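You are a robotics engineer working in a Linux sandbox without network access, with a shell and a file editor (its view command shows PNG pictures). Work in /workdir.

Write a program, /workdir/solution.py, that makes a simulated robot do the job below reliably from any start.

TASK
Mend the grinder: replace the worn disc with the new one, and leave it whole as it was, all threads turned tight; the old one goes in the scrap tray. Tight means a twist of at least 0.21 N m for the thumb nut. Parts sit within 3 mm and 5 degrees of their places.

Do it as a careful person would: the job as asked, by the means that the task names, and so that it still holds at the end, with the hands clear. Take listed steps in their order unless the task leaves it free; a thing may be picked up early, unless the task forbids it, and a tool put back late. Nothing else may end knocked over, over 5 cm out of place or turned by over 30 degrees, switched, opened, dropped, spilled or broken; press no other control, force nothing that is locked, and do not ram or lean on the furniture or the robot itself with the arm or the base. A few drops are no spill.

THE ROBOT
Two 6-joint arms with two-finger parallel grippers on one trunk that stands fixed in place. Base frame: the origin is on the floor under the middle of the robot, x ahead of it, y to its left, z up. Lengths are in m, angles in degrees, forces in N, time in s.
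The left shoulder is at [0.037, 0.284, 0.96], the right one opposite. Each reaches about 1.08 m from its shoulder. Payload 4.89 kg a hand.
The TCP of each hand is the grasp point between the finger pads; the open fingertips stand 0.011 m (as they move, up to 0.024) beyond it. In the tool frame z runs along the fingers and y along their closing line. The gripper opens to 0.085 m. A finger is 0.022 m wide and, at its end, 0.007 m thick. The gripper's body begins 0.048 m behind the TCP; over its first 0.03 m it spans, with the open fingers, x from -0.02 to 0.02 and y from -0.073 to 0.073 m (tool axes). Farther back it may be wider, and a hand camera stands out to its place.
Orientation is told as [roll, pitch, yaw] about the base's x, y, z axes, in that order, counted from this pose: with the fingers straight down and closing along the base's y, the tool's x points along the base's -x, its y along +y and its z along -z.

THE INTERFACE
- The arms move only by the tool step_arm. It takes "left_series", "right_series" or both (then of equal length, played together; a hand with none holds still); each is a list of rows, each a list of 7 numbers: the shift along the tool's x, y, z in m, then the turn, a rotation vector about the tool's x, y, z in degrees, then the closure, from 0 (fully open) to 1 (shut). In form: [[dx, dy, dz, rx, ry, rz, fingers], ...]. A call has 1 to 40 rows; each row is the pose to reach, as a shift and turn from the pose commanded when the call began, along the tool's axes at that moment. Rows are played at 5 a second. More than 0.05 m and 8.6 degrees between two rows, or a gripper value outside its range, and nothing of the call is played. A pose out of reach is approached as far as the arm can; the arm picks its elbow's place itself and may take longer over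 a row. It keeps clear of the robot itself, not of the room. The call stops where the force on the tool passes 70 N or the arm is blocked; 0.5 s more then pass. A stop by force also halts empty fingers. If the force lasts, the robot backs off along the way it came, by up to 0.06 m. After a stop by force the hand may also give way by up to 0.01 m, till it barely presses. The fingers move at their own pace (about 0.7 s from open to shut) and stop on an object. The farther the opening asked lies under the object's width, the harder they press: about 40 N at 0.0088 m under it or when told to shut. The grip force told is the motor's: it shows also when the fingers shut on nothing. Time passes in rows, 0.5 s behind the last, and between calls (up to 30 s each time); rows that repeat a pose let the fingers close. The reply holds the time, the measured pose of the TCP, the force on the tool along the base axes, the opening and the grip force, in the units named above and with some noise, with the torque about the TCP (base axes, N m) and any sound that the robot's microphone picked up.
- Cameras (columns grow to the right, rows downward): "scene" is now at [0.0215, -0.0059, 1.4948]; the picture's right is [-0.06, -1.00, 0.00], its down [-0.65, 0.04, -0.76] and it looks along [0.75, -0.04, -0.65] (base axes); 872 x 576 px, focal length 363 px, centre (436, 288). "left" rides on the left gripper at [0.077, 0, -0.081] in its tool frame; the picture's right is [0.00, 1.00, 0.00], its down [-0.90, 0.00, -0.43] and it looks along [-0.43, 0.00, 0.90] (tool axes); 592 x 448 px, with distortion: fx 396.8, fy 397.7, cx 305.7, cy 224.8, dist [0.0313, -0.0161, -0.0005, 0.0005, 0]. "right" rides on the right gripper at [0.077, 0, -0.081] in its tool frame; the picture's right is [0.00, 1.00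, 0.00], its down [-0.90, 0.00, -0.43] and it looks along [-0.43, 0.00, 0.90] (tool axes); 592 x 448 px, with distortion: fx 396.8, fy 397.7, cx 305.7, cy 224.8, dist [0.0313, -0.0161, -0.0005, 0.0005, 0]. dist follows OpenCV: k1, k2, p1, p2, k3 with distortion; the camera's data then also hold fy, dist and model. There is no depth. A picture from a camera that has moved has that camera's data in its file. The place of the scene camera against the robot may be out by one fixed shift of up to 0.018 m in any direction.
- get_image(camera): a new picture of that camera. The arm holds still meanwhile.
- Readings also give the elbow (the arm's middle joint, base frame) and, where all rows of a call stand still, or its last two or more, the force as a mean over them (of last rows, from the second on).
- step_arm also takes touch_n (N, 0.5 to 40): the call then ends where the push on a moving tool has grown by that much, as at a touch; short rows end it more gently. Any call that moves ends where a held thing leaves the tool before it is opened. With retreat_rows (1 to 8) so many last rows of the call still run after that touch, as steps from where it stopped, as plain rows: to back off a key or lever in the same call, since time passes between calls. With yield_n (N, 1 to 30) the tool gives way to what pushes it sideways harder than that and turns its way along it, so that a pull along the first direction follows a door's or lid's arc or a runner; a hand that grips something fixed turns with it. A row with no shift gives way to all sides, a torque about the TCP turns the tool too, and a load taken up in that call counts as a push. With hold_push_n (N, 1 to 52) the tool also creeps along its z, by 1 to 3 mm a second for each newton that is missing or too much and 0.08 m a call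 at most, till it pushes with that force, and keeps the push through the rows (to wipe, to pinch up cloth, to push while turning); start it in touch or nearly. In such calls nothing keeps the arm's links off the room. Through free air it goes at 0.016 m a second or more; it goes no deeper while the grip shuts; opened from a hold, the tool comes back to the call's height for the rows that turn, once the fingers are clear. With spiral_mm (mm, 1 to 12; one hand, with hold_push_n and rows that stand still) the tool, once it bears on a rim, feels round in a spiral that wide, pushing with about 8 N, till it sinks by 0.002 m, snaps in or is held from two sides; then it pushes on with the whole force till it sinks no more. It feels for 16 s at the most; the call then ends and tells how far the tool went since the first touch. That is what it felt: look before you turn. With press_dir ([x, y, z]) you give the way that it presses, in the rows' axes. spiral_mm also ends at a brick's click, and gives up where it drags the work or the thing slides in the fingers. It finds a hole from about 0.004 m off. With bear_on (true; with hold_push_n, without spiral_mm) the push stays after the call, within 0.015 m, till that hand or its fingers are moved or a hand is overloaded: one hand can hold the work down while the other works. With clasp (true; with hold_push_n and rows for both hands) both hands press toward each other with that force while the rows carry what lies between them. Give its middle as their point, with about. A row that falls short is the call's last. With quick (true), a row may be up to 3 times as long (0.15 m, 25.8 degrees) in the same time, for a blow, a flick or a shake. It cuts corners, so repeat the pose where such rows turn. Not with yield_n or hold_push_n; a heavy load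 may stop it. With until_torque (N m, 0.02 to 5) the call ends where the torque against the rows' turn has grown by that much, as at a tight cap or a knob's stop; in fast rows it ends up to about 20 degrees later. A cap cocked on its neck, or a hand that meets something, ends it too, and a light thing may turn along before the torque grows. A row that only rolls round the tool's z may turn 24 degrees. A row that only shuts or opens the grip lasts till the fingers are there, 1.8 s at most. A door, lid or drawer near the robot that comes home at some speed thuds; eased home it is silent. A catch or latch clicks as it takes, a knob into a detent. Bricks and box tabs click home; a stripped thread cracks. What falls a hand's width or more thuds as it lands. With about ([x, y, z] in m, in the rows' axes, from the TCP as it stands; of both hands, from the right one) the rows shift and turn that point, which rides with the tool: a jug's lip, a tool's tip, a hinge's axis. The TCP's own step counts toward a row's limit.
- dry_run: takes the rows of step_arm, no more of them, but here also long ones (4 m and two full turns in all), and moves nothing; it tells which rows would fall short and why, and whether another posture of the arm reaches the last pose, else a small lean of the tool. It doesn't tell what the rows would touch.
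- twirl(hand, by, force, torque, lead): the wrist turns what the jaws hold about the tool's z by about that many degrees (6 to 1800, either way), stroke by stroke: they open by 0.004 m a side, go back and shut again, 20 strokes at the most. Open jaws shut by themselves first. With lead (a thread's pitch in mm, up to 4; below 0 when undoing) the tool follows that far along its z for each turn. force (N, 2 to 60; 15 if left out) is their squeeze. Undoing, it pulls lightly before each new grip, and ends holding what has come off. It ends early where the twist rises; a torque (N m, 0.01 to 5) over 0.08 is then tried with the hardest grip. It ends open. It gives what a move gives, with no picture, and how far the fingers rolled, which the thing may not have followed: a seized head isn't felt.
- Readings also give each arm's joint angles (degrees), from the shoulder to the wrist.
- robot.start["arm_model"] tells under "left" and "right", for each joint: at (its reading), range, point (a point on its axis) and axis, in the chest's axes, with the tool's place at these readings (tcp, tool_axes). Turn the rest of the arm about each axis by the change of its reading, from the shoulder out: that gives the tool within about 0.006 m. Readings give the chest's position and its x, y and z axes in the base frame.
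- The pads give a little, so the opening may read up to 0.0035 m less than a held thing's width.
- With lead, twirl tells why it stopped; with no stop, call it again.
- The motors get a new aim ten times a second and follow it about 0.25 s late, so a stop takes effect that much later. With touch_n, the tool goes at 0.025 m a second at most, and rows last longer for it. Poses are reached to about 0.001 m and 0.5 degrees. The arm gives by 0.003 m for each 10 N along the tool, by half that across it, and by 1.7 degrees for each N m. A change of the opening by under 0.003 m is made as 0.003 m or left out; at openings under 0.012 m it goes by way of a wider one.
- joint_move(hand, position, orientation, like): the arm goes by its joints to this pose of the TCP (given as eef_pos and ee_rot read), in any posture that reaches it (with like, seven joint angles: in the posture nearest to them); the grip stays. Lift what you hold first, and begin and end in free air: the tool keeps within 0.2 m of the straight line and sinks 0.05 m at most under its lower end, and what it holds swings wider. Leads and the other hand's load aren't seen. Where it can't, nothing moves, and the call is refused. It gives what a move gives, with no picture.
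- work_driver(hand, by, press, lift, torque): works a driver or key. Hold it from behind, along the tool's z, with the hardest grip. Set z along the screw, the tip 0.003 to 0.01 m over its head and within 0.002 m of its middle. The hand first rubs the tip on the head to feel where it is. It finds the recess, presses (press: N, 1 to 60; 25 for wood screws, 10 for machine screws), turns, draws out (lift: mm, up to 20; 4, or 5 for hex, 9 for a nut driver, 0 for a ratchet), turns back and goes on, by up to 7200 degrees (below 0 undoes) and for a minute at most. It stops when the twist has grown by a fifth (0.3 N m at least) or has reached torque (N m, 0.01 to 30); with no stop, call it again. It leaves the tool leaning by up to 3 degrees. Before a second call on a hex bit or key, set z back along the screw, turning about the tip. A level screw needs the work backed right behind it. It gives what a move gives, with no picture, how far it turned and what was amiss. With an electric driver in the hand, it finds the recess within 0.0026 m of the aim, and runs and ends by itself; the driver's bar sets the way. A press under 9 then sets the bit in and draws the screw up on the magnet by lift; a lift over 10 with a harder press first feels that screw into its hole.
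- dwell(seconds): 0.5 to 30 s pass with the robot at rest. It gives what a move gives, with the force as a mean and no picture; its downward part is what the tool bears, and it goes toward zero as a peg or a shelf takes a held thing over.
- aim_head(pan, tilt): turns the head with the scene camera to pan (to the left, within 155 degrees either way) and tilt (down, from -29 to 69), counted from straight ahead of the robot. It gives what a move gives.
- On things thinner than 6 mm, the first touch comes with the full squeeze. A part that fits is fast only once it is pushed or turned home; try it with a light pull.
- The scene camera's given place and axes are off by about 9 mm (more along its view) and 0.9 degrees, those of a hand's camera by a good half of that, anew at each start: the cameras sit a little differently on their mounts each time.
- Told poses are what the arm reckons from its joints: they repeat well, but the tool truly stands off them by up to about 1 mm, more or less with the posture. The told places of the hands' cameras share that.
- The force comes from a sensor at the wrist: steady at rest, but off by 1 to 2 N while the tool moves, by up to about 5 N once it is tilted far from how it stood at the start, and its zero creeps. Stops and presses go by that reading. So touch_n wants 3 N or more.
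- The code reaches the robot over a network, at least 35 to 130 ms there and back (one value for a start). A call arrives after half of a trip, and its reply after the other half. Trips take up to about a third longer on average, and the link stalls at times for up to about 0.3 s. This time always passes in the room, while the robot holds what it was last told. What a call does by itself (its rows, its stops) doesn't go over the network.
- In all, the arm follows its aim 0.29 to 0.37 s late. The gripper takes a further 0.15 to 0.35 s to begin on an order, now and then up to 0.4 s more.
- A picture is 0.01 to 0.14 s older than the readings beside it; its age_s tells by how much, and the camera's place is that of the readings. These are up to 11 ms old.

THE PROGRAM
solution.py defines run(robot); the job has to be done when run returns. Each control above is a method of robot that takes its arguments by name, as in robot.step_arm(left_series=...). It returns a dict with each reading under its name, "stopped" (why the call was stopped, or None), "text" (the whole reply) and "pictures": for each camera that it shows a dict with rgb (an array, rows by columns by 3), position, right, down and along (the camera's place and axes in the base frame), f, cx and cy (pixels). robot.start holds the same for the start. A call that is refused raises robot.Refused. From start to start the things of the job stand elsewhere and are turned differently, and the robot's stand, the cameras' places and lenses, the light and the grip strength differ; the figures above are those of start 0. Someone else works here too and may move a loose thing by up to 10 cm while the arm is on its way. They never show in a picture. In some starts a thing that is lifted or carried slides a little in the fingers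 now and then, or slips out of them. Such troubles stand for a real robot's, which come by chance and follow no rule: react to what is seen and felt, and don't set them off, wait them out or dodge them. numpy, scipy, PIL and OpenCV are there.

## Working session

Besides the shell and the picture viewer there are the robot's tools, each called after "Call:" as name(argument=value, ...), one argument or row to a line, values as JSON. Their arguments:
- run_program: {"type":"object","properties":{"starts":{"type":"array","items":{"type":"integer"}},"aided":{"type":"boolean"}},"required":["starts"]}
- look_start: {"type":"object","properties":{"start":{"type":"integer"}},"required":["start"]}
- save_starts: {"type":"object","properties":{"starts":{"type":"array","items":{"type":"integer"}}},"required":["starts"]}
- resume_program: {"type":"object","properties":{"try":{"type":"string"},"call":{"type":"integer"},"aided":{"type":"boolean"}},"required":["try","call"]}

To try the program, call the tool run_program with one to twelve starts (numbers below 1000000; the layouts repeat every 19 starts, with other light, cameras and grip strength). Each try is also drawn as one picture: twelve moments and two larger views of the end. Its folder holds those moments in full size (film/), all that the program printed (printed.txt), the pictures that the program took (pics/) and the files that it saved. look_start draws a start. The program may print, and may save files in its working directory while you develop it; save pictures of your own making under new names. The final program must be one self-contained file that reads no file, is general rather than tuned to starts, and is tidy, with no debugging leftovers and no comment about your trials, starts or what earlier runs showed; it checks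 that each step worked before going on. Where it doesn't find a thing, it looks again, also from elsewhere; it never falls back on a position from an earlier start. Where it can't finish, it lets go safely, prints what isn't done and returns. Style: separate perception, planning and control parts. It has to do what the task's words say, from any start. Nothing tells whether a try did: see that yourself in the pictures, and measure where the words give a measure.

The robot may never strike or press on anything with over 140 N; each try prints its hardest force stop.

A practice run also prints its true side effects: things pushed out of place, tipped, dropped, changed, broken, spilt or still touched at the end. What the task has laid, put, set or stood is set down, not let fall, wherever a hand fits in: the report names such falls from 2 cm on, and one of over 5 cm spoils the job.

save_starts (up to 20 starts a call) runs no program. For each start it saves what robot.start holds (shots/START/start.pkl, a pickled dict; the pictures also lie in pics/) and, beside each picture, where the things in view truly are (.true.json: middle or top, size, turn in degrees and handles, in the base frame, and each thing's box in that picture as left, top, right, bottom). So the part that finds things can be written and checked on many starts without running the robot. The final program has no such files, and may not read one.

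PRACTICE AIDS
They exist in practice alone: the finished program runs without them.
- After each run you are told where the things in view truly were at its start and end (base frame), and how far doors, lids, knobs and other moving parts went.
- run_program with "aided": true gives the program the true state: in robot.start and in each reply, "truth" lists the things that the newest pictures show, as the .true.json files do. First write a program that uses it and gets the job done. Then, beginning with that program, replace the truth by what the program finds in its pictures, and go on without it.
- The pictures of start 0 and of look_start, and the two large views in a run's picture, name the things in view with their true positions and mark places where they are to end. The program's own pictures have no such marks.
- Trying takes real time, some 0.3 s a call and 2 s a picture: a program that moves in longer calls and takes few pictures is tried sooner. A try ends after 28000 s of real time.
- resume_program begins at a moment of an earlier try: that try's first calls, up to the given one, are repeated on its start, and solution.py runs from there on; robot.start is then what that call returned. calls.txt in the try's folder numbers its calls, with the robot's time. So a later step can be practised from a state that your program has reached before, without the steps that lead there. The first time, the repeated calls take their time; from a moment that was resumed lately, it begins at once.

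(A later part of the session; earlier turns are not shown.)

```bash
            if not detect(scene, thing, 0.6, allowed=self.vacant(thing)):
                self.hunt(thing)

    def study_whole(self, arm):
        """Calibrate a hand's camera on the assembled grinder."""
        bench = self.bench
        for swing in (0, 15, -15):
            arm.travel(self.overlook(arm, swing, 0, 0.3), rest=3)
            if detect(arm.look(), bench.guard, 0.1, rises=np.linspace(-0.04, 0.04, 11), rise_spread=0.01):
                views = []
                for yaw, lean, distance in self.WHOLE_VIEWS:
                    if pose := self.overlook(arm, yaw + swing, lean, distance):
                        arm.travel(pose, rest=3)
                        views.append(arm.look())
                if calibrate(views, bench.guard, bench.nut, bench.feeder):
                    break
        else:
            raise Stuck(f"the {arm.side} camera can't make out the grinder")
        bench.grinder.pose = self.grinder_poses[arm.side] = grinder_pose(bench.guard, bench.nut, bench.feeder)
        arm.travel(arm.home)

    def overlook(self, arm, yaw, lean, distance):
        """A viewpoint on the assembled grinder, with the fingers higher than the feeder."""
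        guard = self.bench.guard.pose.p
        pose = viewpoint(arm.side, guard + [0.025, 0, 0.057], distance, yaw, lean)
        pose = pose and pose.at_height(max(pose.p[2], guard[2] + 0.165))
        return pose if pose and reaches(arm.side, pose) else None

    def feel_height(self, arm):
        """Touch the top of the nut, which fixes all heights on the grinder."""
        bench = self.bench
        top = bench.grinder.pose.p + UP * (bench.nut.seat.p[2] + NUT_HEIGHT + finger_tip(0))
        self.go(arm, Pose(top + UP * 0.025, attitude()))
        arm.shut()
        touched = arm.touches(arm.aim.at_height(top[2] - 0.006), force=3.0, pace=0.003)
        rise = arm.pose.p[2] - top[2]
        arm.travel(arm.aim.raised(0.02))
        if not touched or abs(rise) > 0.005:
            raise Mishap("the nut wasn't felt where it was seen")
        bench.grinder.pose = bench.grinder.pose.raised(rise)

    def study_spindle(self, arm, shape, rise_spread):
        """Look at the spindle from close by and all round, to fix its axis for this hand and camera."""
        bench, views = self.bench, []
        target = Body(shape, bench.grinder.pose)
        arm.open(0.07)
        for yaw, rise in self.CLOSE_VIEWS:
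            poses = (Pose(target.pose.p + UP * (0.09 + rise), attitude(yaw, lean)) for lean in LEANS)
            if pose := next((pose for pose in poses if reaches(arm.side, pose)), None):
                self.go(arm, pose)
                views.append(arm.look())
        fit(views, [target], [Unknown(arm.mount, np.divide(MOUNT_SPREADS, 3), "error"),
                              Unknown(target, [0.002, 0.002, rise_spread, 0, 0, 0])],
            reaches=(7, 5, 4, 3, 2, 1.5, 1.5))
        if target.support < LEAST_SUPPORT:
            raise Mishap("the spindle isn't plain to see")
        bench.grinder.pose = self.grinder_poses[arm.side] = target.pose

    def vacant(self, thing):
        """A test for places that no other thing takes up."""
        def test(places):
            return self.bench.heights(places, but=thing, margin=0.0) < places[:, 2] + 0.006
        return test

    def look_at(self, arm, point, distance):
        for yaw in (0.0, heading(point - SHOULDER[arm.side])):
            if pose := viewpoint(arm.side, point, distance, yaw):
                self.go(arm, pose)
                return arm.look()
        return None

    def nearer_arm(self, point):
        return min(self.arms.values(), key=lambda arm: norm(point - SHOULDER[arm.side]))

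    def sees(self, arm, thing, span=0.025, **options):
        """Look closely at where a thing should be. True if it is there."""
        size = np.abs(thing.shape.points).max(axis=0)
        view = self.look_at(arm, thing.pose.p + UP * size[2], 0.14 + size[:2].max())
        return view is not None and detect(view, thing, span, self.bench.things(but=thing), **options)

    def locate(self, arm, thing):
        """Measure a thing from close by, after a hunt for it if it isn't where it was."""
        for _ in range(4):
            before = thing.pose.p
            if not self.sees(arm, thing):
                self.hunt(thing)
            elif norm(thing.pose.p - before) < 0.015:
                return
        raise Mishap("a thing can't be made out from close by")

    def hunt(self, thing):
        """Look for a thing from above, in wider and wider rings round where it was."""
        bench, last = self.bench, thing.pose
        hops = sorted(product((0, -0.15, 0.15), (0, -0.2, 0.2, -0.4, 0.4, -0.6, 0.6)), key=norm)
        for hop in hops:
            place = np.array([*(last.p[:2] + hop), bench.table])
            x, y, _ = bench.grinder.pose.inverse().apply(place)
            if -0.2 < x < 0.2 and abs(y) < 0.7:
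                arm = self.nearer_arm(place)
                thing.pose = last
                view = self.look_at(arm, place, 0.32)
                thing.pose = upright(place, last.yaw)
                if view and detect(view, thing, 0.16, bench.things(but=thing), allowed=self.vacant(thing)):
                    return
        thing.pose = last
        raise Stuck(f"the {thing.name} is nowhere to be found")


# ---------------------------------------------------------------------------
# Control: handling the parts
# ---------------------------------------------------------------------------

class Hold:
    """A part in a hand; `held` is its pose in the tool's frame."""

    def __init__(self, bench, arm, part, held):
        self.bench, self.arm, self.part, self.held = bench, arm, part, held

    def check(self):
        """Make sure that the fingers still have the part, and note where that is."""
        self.part.pose = self.arm.pose * self.held
        if abs(self.arm.gap - self.part.grip.width) > 0.0025:
            raise Mishap(f"the {self.part.name} isn't in the fingers")

    def measure(self):
        """See how the part sits in the fingers. True if it could be made out."""
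        self.check()
        view = self.arm.look()
        self.part.pose = view.tool * self.held
        seen = measure_held(view, self.part, ())
        self.held = view.tool.inverse() * self.part.pose
        return seen

    def tool_at(self, place):
        return place * self.held.inverse()

    def above(self, place):
        """The tool pose that holds the part just clear of all that is at the place."""
        under = self.bench.heights(place.apply(self.part.underside), but=self.part).max()
        return self.tool_at(place.at_height(max(under, place.p[2]) + 0.008))

    def lift(self):
        snagged = self.arm.touches(self.arm.aim.at_height(self.above(self.part.pose).p[2]), 12.0, 0.005)
        self.check()
        if snagged:
            raise Mishap(f"the {self.part.name} is caught")

    def carry(self, place):
        """Take the part to just above the place, and line it up there."""
        arm, part = self.arm, self.part
        points = np.vstack([hand_underside(arm.gap), self.held.apply(part.underside)])
        way = route(self.bench, arm.aim, self.above(place), points, 0.014, 0.035, but=part)
        arm.travel(*way[:-1])
        self.measure()
        arm.travel(self.above(place), rest=3)
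        self.check()

    def lower(self, place):
        """Go down till the part bears. Returns how much higher than the place it then is."""
        self.arm.touches(self.tool_at(place).raised(-0.005), pace=0.003)
        self.check()
        return self.part.pose.p[2] - place.p[2]

    def seat(self, place):
        """Put the part on to the spindle, the post or the bowl."""
        for _ in range(3):
            self.carry(place)
            high = self.lower(place)
            for _ in range(3):
                if high > 0.0018:
                    self.arm.feel_for_hole()
                    self.check()
                    high = self.part.pose.p[2] - place.p[2]
            if high <= 0.0018:
                return
            self.lift()
        raise Mishap(f"the {self.part.name} won't go home")

    def release(self):
        self.arm.open(self.part.grip.opening)
        self.arm.travel(self.arm.aim.raised(self.part.height + 0.015), rest=0)


class Fitter:
    """Takes parts off and puts them on, trying again where a step goes wrong."""

    TRIES = 6
    STROKE = 144
    TIGHT, TIGHT_ENOUGH = 0.36, 0.26

    def __init__(self, robot):
        self.bench = Bench()
        self.scout = Scout(robot, self.bench)
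        self.arms = self.scout.arms
        self.hold = None

    @property
    def sides(self):
        """Both sides, that of the hand nearer to the grinder first."""
        return sorted(self.arms, key=lambda side: norm(self.bench.grinder.pose.p - SHOULDER[side]))

    def persist(self, step, *arguments):
        for _ in range(self.TRIES):
            try:
                return step(*arguments)
            except Mishap as mishap:
                print(f"Trying again: {mishap}.")
                trouble = mishap
                self.free_hand()
        raise Stuck(str(trouble))

    def free_hand(self):
        """After a mishap, set down what is still held and open the fingers."""
        hold, self.hold = self.hold, None
        if hold is None:
            return
        arm, part = hold.arm, hold.part
        if arm.gap > 0.0025:
            arm.touches(arm.aim.at_height(self.bench.table), pace=0.005)
            part.pose = arm.pose * hold.held
        arm.open(part.grip.opening)
        arm.move(arm.aim.raised(0.05), pace=0.01)

    def seat_of(self, part, side):
        return self.scout.grinder_poses[side] * part.seat

    def pick(self, part, planner):
        """Take up a part with the first hand for which `planner` finds a grip. Returns the plan."""
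        plan = next(filter(None, map(planner, self.sides)), None)
        self.scout.locate(self.arms[plan.side] if plan else self.scout.nearer_arm(part.pose.p), part)
        plan = plan and planner(plan.side)
        if not plan:
            raise Mishap(f"there is no grip on the {part.name}")
        arm, part.pose = self.arms[plan.side], plan.start
        tool = plan.start * plan.held.inverse()
        arm.open(part.grip.opening)
        self.scout.go(arm, tool.raised(part.grip.high - part.grip.low + 0.012))
        self.hold = Hold(self.bench, arm, part, plan.held)
        if arm.touches(tool):
            raise Mishap(f"the fingers met something on their way to the {part.name}")
        if part is self.bench.nut and self.bench.on_spindle(part):
            self.unscrew()
        else:
            arm.shut()
        self.hold.measure()
        self.hold.lift()
        return plan

    def let_go(self):
        self.hold.release()
        self.hold = None

    def park(self, part):
        """Set a part down on a bare place of the table."""
        bench, shunned = self.bench, []

        def planner(side):
            place = parking_place(bench, side, part)
            return place and plan_grip(bench, side, part, place)

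        plan = self.pick(part, planner)
        place = plan.goal
        while True:
            self.hold.carry(place)
            if abs(self.hold.lower(place)) < 0.0035:
                break
            self.hold.lift()
            shunned.append(place.p)
            place = parking_place(bench, plan.side, part, shunned)
            if place is None:
                raise Mishap(f"there is no room for the {part.name}")
        self.let_go()
        part.pose = upright(part.pose.p, part.pose.yaw)
        if not self.scout.sees(self.arms[plan.side], part):
            raise Mishap(f"the {part.name} isn't where it was set down")

    def scrap(self, part):
        """Lay a part in the scrap tray."""
        bench, scout = self.bench, self.scout
        scout.locate(scout.nearer_arm(bench.tray.pose.p), bench.tray)
        plan = self.pick(part, lambda side: plan_grip(bench, side, part, bench.tray.pose.raised(TRAY_FLOOR)))
        arm, place = self.arms[plan.side], plan.goal
        self.hold.carry(place)
        self.hold.lower(place)
        self.let_go()
        if not (scout.sees(arm, bench.tray) and scout.sees(arm, part) and bench.in_tray(part)):
            raise Mishap(f"the {part.name} isn't in the tray")

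    def mount(self, part):
        """Put a part in its place on the grinder."""
        plan = self.pick(part, lambda side: plan_grip(self.bench, side, part, self.seat_of(part, side)))
        self.hold.seat(plan.goal)
        self.let_go()
        self.confirm(part, plan.side)

    def confirm(self, part, side):
        """Look whether a part sits in its place."""
        seat = part.pose = self.seat_of(part, side)
        seen = self.scout.sees(self.arms[side], part, span=0.001, rises=np.arange(-0.002, 0.033, 0.001))
        if not seen or norm(part.pose.p - seat.p) > 0.0028:
            raise Mishap(f"the {part.name} doesn't sit in its place")

    def regrip_nut(self, wrist, rise):
        """Let go of the nut, turn the wrist to this angle, and take the nut again,
        which should have gone up by `rise`. Returns the twist read with open fingers."""
        hold, arm, nut = self.hold, self.hold.arm, self.bench.nut
        seat = self.seat_of(nut, arm.side)
        arm.open(nut.grip.opening)
        arm.roll(arm.wrist - wrist)
        hold.held = nut.grip.pose(0).inverse()
        nut.pose = upright([*seat.p[:2], max(nut.pose.p[2] + rise, seat.p[2])], arm.aim.yaw + 180)
        arm.travel(hold.tool_at(nut.pose))
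        zero = arm.twist
        fit([arm.look()], [nut], [Unknown(nut, [0.0003, 0.0003, 0.002, 0, 0, 0])], reaches=(5, 3, 2, 1.5))
        height = nut.pose.p[2]
        arm.shut()
        hold.check()
        nut.pose = nut.pose.at_height(height)
        return zero

    def nut_is_free(self):
        """Try the held nut with a light pull."""
        arm = self.hold.arm
        return not arm.touches(arm.aim.raised(0.005), force=6.0, pace=0.0025)

    def unscrew(self):
        """Turn the nut off its thread, stroke by stroke; it stays in the fingers."""
        arm, rise = self.hold.arm, 0.0
        for _ in range(18):
            self.regrip_nut(-self.STROKE, rise)
            arm.roll(-2 * self.STROKE, PITCH)
            if self.nut_is_free():
                arm.roll(arm.wrist)
                return
            rise = PITCH * 2 * self.STROKE / 360
        raise Stuck("the thumb nut won't come off")

    def start_nut(self, side):
        """Set the nut on the spindle and turn it till its thread has taken."""
        nut = self.bench.nut
        place = self.seat_of(nut, side).raised(THREAD)
        plan = self.pick(nut, lambda hand: hand == side and plan_grip(self.bench, side, nut, place, (0,), 90.0))
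        arm = self.hold.arm
        self.hold.seat(plan.goal)
        axis, angle = Pose(place.p), arm.wrist + self.STROKE
        arm.move(*(axis * upright(-UP * (0.001 + PITCH * turned / 360), -turned) * axis.inverse() * arm.aim
                   for turned in np.arange(0, angle, 8)))
        self.hold.check()
        if self.nut_is_free():
            raise Mishap("the thumb nut's thread didn't take")

    def screw_on(self):
        """Put the nut on and turn it tight."""
        side, nut = self.sides[0], self.bench.nut
        self.start_nut(side)
        arm, rise = self.hold.arm, 0.0
        for _ in range(18):
            self.regrip_nut(self.STROKE, rise)
            rise = -PITCH * 2 * self.STROKE / 360
            if not arm.roll(2 * self.STROKE, PITCH, until_torque=0.12):
                rise = 0.0
                if self.tighten():
                    self.let_go()
                    arm.roll(arm.wrist)
                    return self.confirm(nut, side)
        raise Stuck("the thumb nut won't go tight")

    def tighten(self):
        """Turn the nut in small steps, reading the twist after each. True once it is tight."""
        arm = self.hold.arm
        zero, twists = self.regrip_nut(60.0, 0.0), []
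        for _ in range(45):
            arm.roll(2.5, PITCH)
            twists.append(arm.twist - zero)
            if twists[-1] > self.TIGHT:
                break
        print(f"The thumb nut took a twist of {max(twists):.2f} N m.")
        return max(twists) > self.TIGHT_ENOUGH

    def true_up(self):
        """With the guard off, measure the spindle exactly."""
        arm = self.arms[self.sides[0]]
        self.scout.feel_height(arm)
        self.scout.study_spindle(arm, OPEN_GRINDER, 0.0)
        for part in (self.bench.worn, self.bench.washer, self.bench.nut):
            part.pose = self.seat_of(part, arm.side)

    def fit_new_disc(self):
        arm = self.scout.nearer_arm(self.bench.new.pose.p)
        if arm.side != self.sides[0]:
            self.scout.study_spindle(arm, BARE_GRINDER, 0.0005)
        self.mount(self.bench.new)

    def stand_clear(self):
        self.free_hand()
        for arm in self.arms.values():
            self.scout.go_home(arm)


# ---------------------------------------------------------------------------
# The job
# ---------------------------------------------------------------------------

def run(robot):
    fitter = Fitter(robot)
    bench = fitter.bench
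    steps = [
        ("find the grinder, the new disc and the tray", fitter.scout.survey),
        ("take the drip feeder off", fitter.park, bench.feeder),
        ("take the splash guard off", fitter.park, bench.guard),
        ("measure the spindle", fitter.true_up),
        ("take the thumb nut off", fitter.park, bench.nut),
        ("take the clamp washer off", fitter.park, bench.washer),
        ("lay the worn disc in the scrap tray", fitter.scrap, bench.worn),
        ("put the new disc on", fitter.fit_new_disc),
        ("put the clamp washer on", fitter.mount, bench.washer),
        ("screw the thumb nut tight", fitter.screw_on),
        ("put the splash guard on", fitter.mount, bench.guard),
        ("put the drip feeder on", fitter.mount, bench.feeder),
    ]
    for index, (_, *step) in enumerate(steps):
        try:
            fitter.persist(*step)
        except (Stuck, Mishap, robot.Refused) as trouble:
            print(f"Stopped: {trouble}. Not done: {'; '.join(left[0] for left in steps[index:])}.")
            break
    else:
        print("The grinder is whole again with the new disc, and the worn one is in the scrap tray.")
    fitter.stand_clear()
EOF
python3 - <<'EOF'
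f='/workdir/dev/src/20_vision.py'; s=open(f).read()
s=s.replace('''    def __init__(self, shape, pose):
        self.shape, self.pose = shape, pose
''','''    def __init__(self, shape, pose, name=""):
        self.shape, self.pose, self.name = shape, pose, name
''')
open(f,'w').write(s)
f='/workdir/dev/src/40_plan.py'; s=open(f).read()
s=s.replace('''super().__init__(shape, None)
        self.name, self.grip, self.seat = name, grip, Pose(seat)''','''super().__init__(shape, None, name)
        self.grip, self.seat = grip, Pose(seat)''').replace('Body(TRAY, None)','Body(TRAY, None, "scrap tray")')
open(f,'w').write(s)
EOF
cat > dev/dbg.py <<'EOF'


# ===== development hooks (not part of the program) =====
import pickle, traceback, time as _time
np.set_printoptions(precision=1,suppress=True,linewidth=200)
_LOG=open('log.txt','w'); _S=dict(n=0,t=0,truth={},calls=0)
def log(*a):
    print('%6.1f #%d'%(_S['t'],_S['calls']),*a,file=_LOG); _LOG.flush()
def save(view,name,reply=None):
    P=dict(png=cv2.imencode('.png',view.rgb)[1],position=view.told.p,right=view.told.R[:,0],down=view.told.R[:,1],along=view.told.R[:,2],f=view.focal[0],fy=view.focal[1],cx=view.centre[0],cy=view.centre[1],dist=view.dist)
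    pickle.dump(dict(P=P,p=None if view.tool is None else view.tool.p,R=None if view.tool is None else view.tool.R,gap=view.gap,mount=(view.mount.error.p,view.mount.error.R,view.mount.known),truth=list(_S['truth'].values())),open(name+'.pkl','wb'))
class _Spy:
    def __init__(s,r): s.r=r; s.start=r.start; s.Refused=r.Refused
    def __getattr__(s,k):
        f=getattr(s.r,k)
        def g(**kw):
            r=f(**kw); _S['calls']+=1; _S['t']=r.get('time',_S['t'])
            if k=='get_image': _S['truth']={t['name']:t for t in r.get('truth',[])}
            if k=='step_arm':
                side='left' if 'left_series' in kw else 'right'
                extra=[l for l in r['text'].split('\n') if not l.startswith(('left','right','time','chest','head','stopped in'))]
                if r['stopped'] or extra: log('   .',side,np.array(r[side+'_eef_pos'])*1e3,'gap',r[side+'_finger_gap'],'F',r[side+'_ft_force'],{a:b for a,b in kw.items() if 'series' not in a and a!='press_dir'},(r['stopped'] or '').replace('the force on the tool changed by as much as was asked','touch')[11:110],extra or '')
            return r
        return g
def true_foot(body):
    t=_S['truth'].get(body.name)
    if not t: return None
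    c=np.array(t['centre'],float); h={'drip feeder':0.0305,'splash guard':0.02,'thumb nut':0.009,'clamp washer':0.0045,'scrap tray':0.014}.get(body.name,0.012)
    off=np.array([0.0195,-0.005,h]) if body.name=='drip feeder' else np.array([0,0,h])
    return c-body.pose.R@off,t
def cmp(body):
    s='%s p%s yaw %.1f tilt %.1f s%.2f'%(body.name,body.pose.p*1e3,body.pose.yaw,body.pose.tilt,body.support)
    tf=true_foot(body)
    if tf: s+=' | err %s true yaw %s tilt %s'%((body.pose.p-tf[0])*1e3,tf[1]['yaw'],tf[1].get('tilt'))
    return s
_vi=View.__init__
def _view_init(s,*a,**k):
    _vi(s,*a,**k); _S['n']+=1; s.n=_S['n']; save(s,'v%03d'%s.n)
View.__init__=_view_init
_search=search
def search(view,body,*a,**k):
    r=_search(view,body,*a,**k); _S['score']=r; return r
_detect=detect
def detect(view,body,*a,**k):
    t=_time.process_time(); r=_detect(view,body,*a,**k)
    if body.name: log('  detect v%d'%view.n,r,'score %.2f'%_S['score'],cmp(body),'%.1fs'%(_time.process_time()-t))
    return r
_mh=measure_held
def measure_held(view,part,*a):
    b=part.pose; t=_time.process_time(); r=_mh(view,part,*a); d=b.inverse()*part.pose
    log('  held v%d'%view.n,r,cmp(part),'change',d.p*1e3,turn_vector(d.R),'%.1fs'%(_time.process_time()-t)); return r
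def _wrap(cls,name,after=None):
    f=getattr(cls,name)
    def g(s,*a,**k):
        log(name,*[getattr(x,'name',None) or getattr(x,'side',None) or (x.p*1e3 if isinstance(x,Pose) else x if isinstance(x,(int,float,str)) else '') for x in a])
        try: r=f(s,*a,**k)
        except Mishap as e: log('  MISHAP in',name,e); raise
        if after: log('  ->',after(s,r,*a))
        return r
    setattr(cls,name,g)
_m=lambda s,r,arm,*a:'mount %s %s grinder %s yaw %.2f'%(arm.mount.error.p*1e3,np.round(turn_vector(arm.mount.error.R),2).tolist(),s.bench.grinder.pose.p*1e3,s.bench.grinder.pose.yaw)
_wrap(Scout,'study_whole',lambda s,r,arm:_m(s,r,arm)+' supp %.2f %.2f %.2f'%(s.bench.guard.support,s.bench.nut.support,s.bench.feeder.support))
_wrap(Scout,'study_spindle',_m); _wrap(Scout,'feel_height',_m); _wrap(Scout,'hunt')
for _n in ('park','scrap','mount','screw_on','free_hand','tighten'): _wrap(Fitter,_n)
_wrap(Fitter,'pick',lambda s,r,*a:'%s lean %.0f yaw %.0f goal %s yaw %.0f'%(r.side,180-(r.start*r.held.inverse()).tilt,r.start.yaw,r.goal.p*1e3,r.goal.yaw))
_wrap(Fitter,'regrip_nut',lambda s,r,*a:cmp(s.bench.nut))
_wrap(Hold,'lower',lambda s,r,*a:'high %.1f'%(r*1e3)); _wrap(Hold,'seat',lambda s,r,*a:cmp(s.part))
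_run=run
def run(robot):
    try: _run(_Spy(robot))
    except Exception: print(traceback.format_exc()[-900:]); log(traceback.format_exc())
EOF
python3 - <<'EOF'
f='/workdir/dev/core.py'; s=open(f).read()
s=s.replace("""    d=pickle.load(open(f,'rb'))
""","""    d=pickle.load(open(f,'rb'))
    if 'png' in d['P']: d['P']['rgb']=cv2.imdecode(d['P']['png'],1)
    if mount is None:
        mount=Mount(); mount.error=Pose(*d['mount'][:2]); mount.known=d['mount'][2]
""").replace("def loadview(f,mount,","def loadview(f,mount=None,")
open(f,'w').write(s)
f='/workdir/dev/mont.py'; s=open(f).read()
s=s.replace("""    if f.endswith('.pkl'): return pickle.load(open(f,'rb'))['P']['rgb'][:,:,::-1].copy()""","""    if f.endswith('.pkl'):
        P=pickle.load(open(f,'rb'))['P']
        return (cv2.imdecode(P['png'],1) if 'png' in P else P['rgb'])[:,:,::-1].copy()""")
open(f,'w').write(s)
EOF
dev/mk.sh dev/dbg.py; wc -l solution.py
cat > /tmp/t2.py <<'EOF'
exec(open('dev/core.py').read().replace('__file__','"/workdir/dev/core.py"'))
import time,sys
sys.path.insert(0,'dev'); from mont import mont
np.set_printoptions(precision=1,suppress=True)
ims=[]
for s in (0,2,7,9,10):
    b=Bench(); sc=loadview(f'runs/008_start{s}/scene.pkl',Mount())
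    T={t['name']:t for t in sc.truth}
    b.guard.pose=Pose([.8,0,.802]); t=time.time(); ok=detect(sc,b.guard,0.4); g=b.guard.pose.p
    print(s,'scene',ok,g*1e3,'%.2f'%b.guard.support,T['splash guard']['centre'],'%.1fs'%(time.time()-t))
    for side in ('left','right'):
        m=Mount(); vs=[loadview(f,m) for f in sorted(glob.glob(f'runs/008_start{s}/{side}?.pkl'))]
        t=time.time(); b.guard.pose=Pose(g)
        ok1=detect(vs[0],b.guard,0.1,rises=np.linspace(-0.04,0.04,11),rise_spread=0.01)
        ok=calibrate(vs,b.guard,b.nut,b.feeder); G=grinder_pose(b.guard,b.nut,b.feeder)
        print('   ',side,len(vs),ok1,ok,G.p*1e3,'%.2f'%G.yaw,m.error.p*1e3,'%.2f %.2f %.2f'%(b.guard.support,b.nut.support,b.feeder.support),'%.1fs'%(time.time()-t))
    b.grinder.pose=G; sc.mount.error=Pose(sc.told.R.T@(b.guard.pose.p-g)); tb=G.raised(-FLANGE_HEIGHT)
    b.bare_table=BareTable(sc,tb)
    for th in (b.new,b.tray):
        th.pose=tb; t=time.time(); ok=detect(sc,th,0.6); print('   ',th.name,ok,th.pose.p*1e3,'%.0f %.2f'%(th.pose.yaw,th.support),T[th.name]['centre'],'%.1fs'%(time.time()-t))
    im=cv2.cvtColor(np.uint8(np.clip(b.bare_table.distances*6+60*(b.bare_table.distances>0),0,255)),cv2.COLOR_GRAY2BGR); im=cv2.resize(im,None,fx=2.5,fy=2.5)
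    sides=sorted(SHOULDER,key=lambda k:norm(G.p-SHOULDER[k]))
    for p in (b.worn,b.washer): p.pose=G*p.seat
    for p in (b.feeder,b.guard,b.nut,b.washer):
        for side in sides:
            pl=parking_place(b,side,p); plan=pl and plan_grip(b,side,p,pl)
            if plan: break
        print('      park',p.name,side,plan and (plan.goal.p*1e3,'lean %.0f'%(180-(plan.start*plan.held.inverse()).tilt),'%.0f %.0f'%(plan.start.yaw,plan.goal.yaw)))
        if plan:
            p.pose=plan.goal; c=(tb.inverse().apply(p.pose.p)[:2]+BareTable.HALF)/0.002; cv2.circle(im,(int(c[1]),int(c[0])),int(p.radius/0.002),(0,0,255),2)
    ims.append(im[::-1,::-1].copy())
cv2.imwrite('/tmp/m2.png',mont(ims,2))
EOF
python3 /tmp/t2.py
```

```text
1454 solution.py
0 scene True [822.2  -2.4 802. ] 0.79 [0.8, 0.0, 0.822] 0.2s
    left 6 True True [800.   -0.7 802.9] -0.15 [-4.2  3.6 -0.2] 0.93 0.89 0.95 13.5s
    right 6 True True [800.6  -0.8 802.5] -0.25 [ 0.8 -2.2 -1.9] 0.93 0.86 0.97 11.8s
    new disc True [757.3 192.2 740.5] -0 0.99 [0.762, 0.191, 0.752] 0.3sTraceback (most recent call last):
  File "/tmp/t2.py", line 20, in <module>
    th.pose=tb; t=time.time(); ok=detect(sc,th,0.6); print('   ',th.name,ok,th.pose.p*1e3,'%.0f %.2f'%(th.pose.yaw,th.support),T[th.name]['centre'],'%.1fs'%(time.time()-t))
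                                                                                                                               ~^^^^^^^^^
KeyError: 'scrap tray'
```

View /tmp/m2.png

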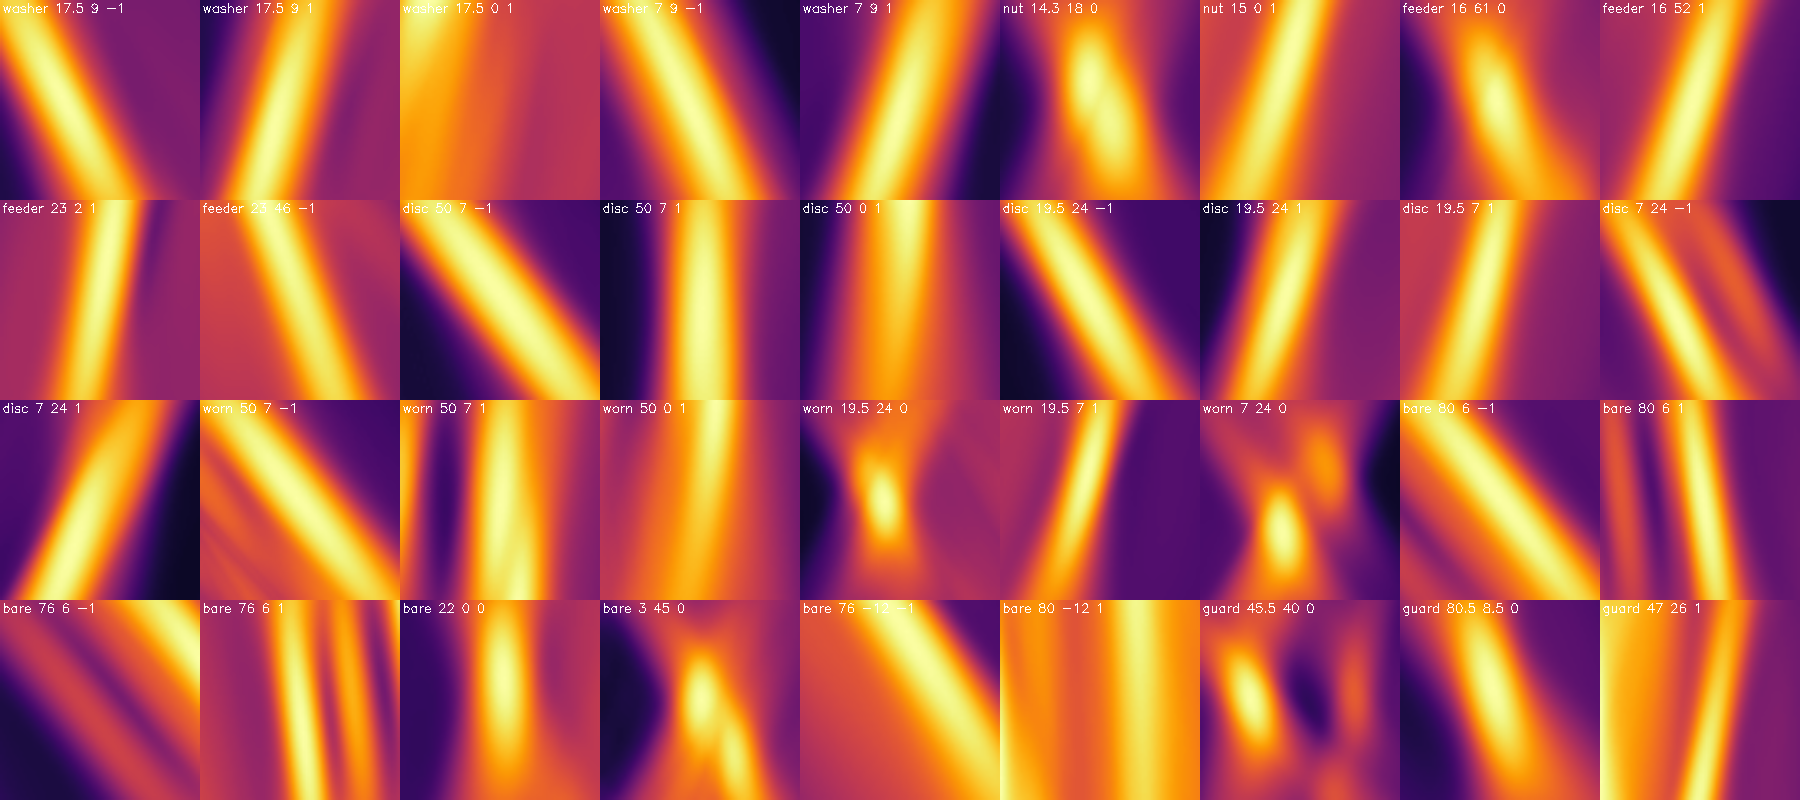

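```bash
cd /workdir/dev; wc -l src/* dbg.py core.py mk.sh; cat mk.sh; cat src/00_head* src/10_geometry* src/15_robot*
```

```text
   11 src/00_head.py
   76 src/10_geometry.py
   17 src/15_robot.py
  351 src/20_vision.py
   47 src/25_shapes.py
   84 src/30_measure.py
  200 src/40_plan.py
  113 src/50_arm.py
  484 src/60_skills.py
   71 dbg.py
   25 core.py
    2 mk.sh
 1481 total
#!/bin/bash
cd /workdir; cat dev/src/*.py "$@" > solution.py; python3 -m py_compile solution.py
"""Mend the lap grinder: strip it, swap the worn disc for the new one, and build it up again."""

from collections import namedtuple
from functools import cached_property
from itertools import product

import cv2
import numpy as np
from scipy.spatial.transform import Rotation


# ---------------------------------------------------------------------------
# Geometry
# ---------------------------------------------------------------------------

UP = np.array([0.0, 0.0, 1.0])
FINGERS_DOWN = np.diag([-1.0, 1.0, -1.0])


def turn(vector):
    """Rotation matrix of a rotation vector given in degrees."""
    return Rotation.from_rotvec(np.asarray(vector, float), degrees=True).as_matrix()


def turn_vector(matrix):
    return Rotation.from_matrix(matrix).as_rotvec(degrees=True)


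def attitude(yaw=0.0, lean=0.0):
    """Tool axes with the fingers down, leaning `lean` degrees toward the heading `yaw`."""
    return turn([0, 0, yaw]) @ turn([0, -lean, 0]) @ FINGERS_DOWN


def heading(vector):
    return float(np.degrees(np.arctan2(vector[1], vector[0])))


def wrap(angle):
    return (angle + 180.0) % 360.0 - 180.0


def norm(vector):
    return float(np.linalg.norm(vector))


class Pose:
    """A position `p` and axes `R`."""

    def __init__(self, p=(0.0, 0.0, 0.0), R=None):
        self.p = np.array(p, float)
        self.R = np.eye(3) if R is None else np.array(R, float)

    def __mul__(self, other):
        return Pose(self.p + self.R @ other.p, self.R @ other.R)

    def inverse(self):
        return Pose(-self.R.T @ self.p, self.R.T)

    def apply(self, points):
        return np.asarray(points, float) @ self.R.T + self.p

    def shifted(self, shift):
        return Pose(self.p + shift, self.R)

    def raised(self, height):
        return self.shifted(UP * height)

    def at_height(self, z):
        return Pose([self.p[0], self.p[1], z], self.R)

    def nudged(self, step):
        """Shifted by step[:3] (m) and turned by step[3:] (degrees), along its own axes."""
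        return self * Pose(step[:3], turn(step[3:]))

    @property
    def yaw(self):
        return heading(self.R[:, 0])

    @property
    def tilt(self):
        return float(np.degrees(np.arccos(np.clip(self.R[2, 2], -1, 1))))


def upright(position, yaw=0.0):
    return Pose(position, turn([0, 0, yaw]))


# ---------------------------------------------------------------------------
# Measures of the robot
# ---------------------------------------------------------------------------

MAX_GAP = 0.085
FINGER_HALF_WIDTH = 0.011
HAND_CAMERA = Pose([0.077, 0.0, -0.081], turn([-20.0, -20.04, 88.4]))
SHOULDER = {"left": np.array([0.06, 0.42, 0.96]), "right": np.array([0.06, -0.42, 0.96])}
MOUNT_SPREADS = [0.006] * 3 + [0.6] * 3


def finger_tip(gap):
    """How far the fingertips stand beyond the TCP at this opening."""
    return float(np.interp(gap, [0, 0.02, 0.034, 0.047, 0.06, 0.072, 0.085],
                           [0.0242, 0.0243, 0.0234, 0.0218, 0.0193, 0.016, 0.0113]))
```

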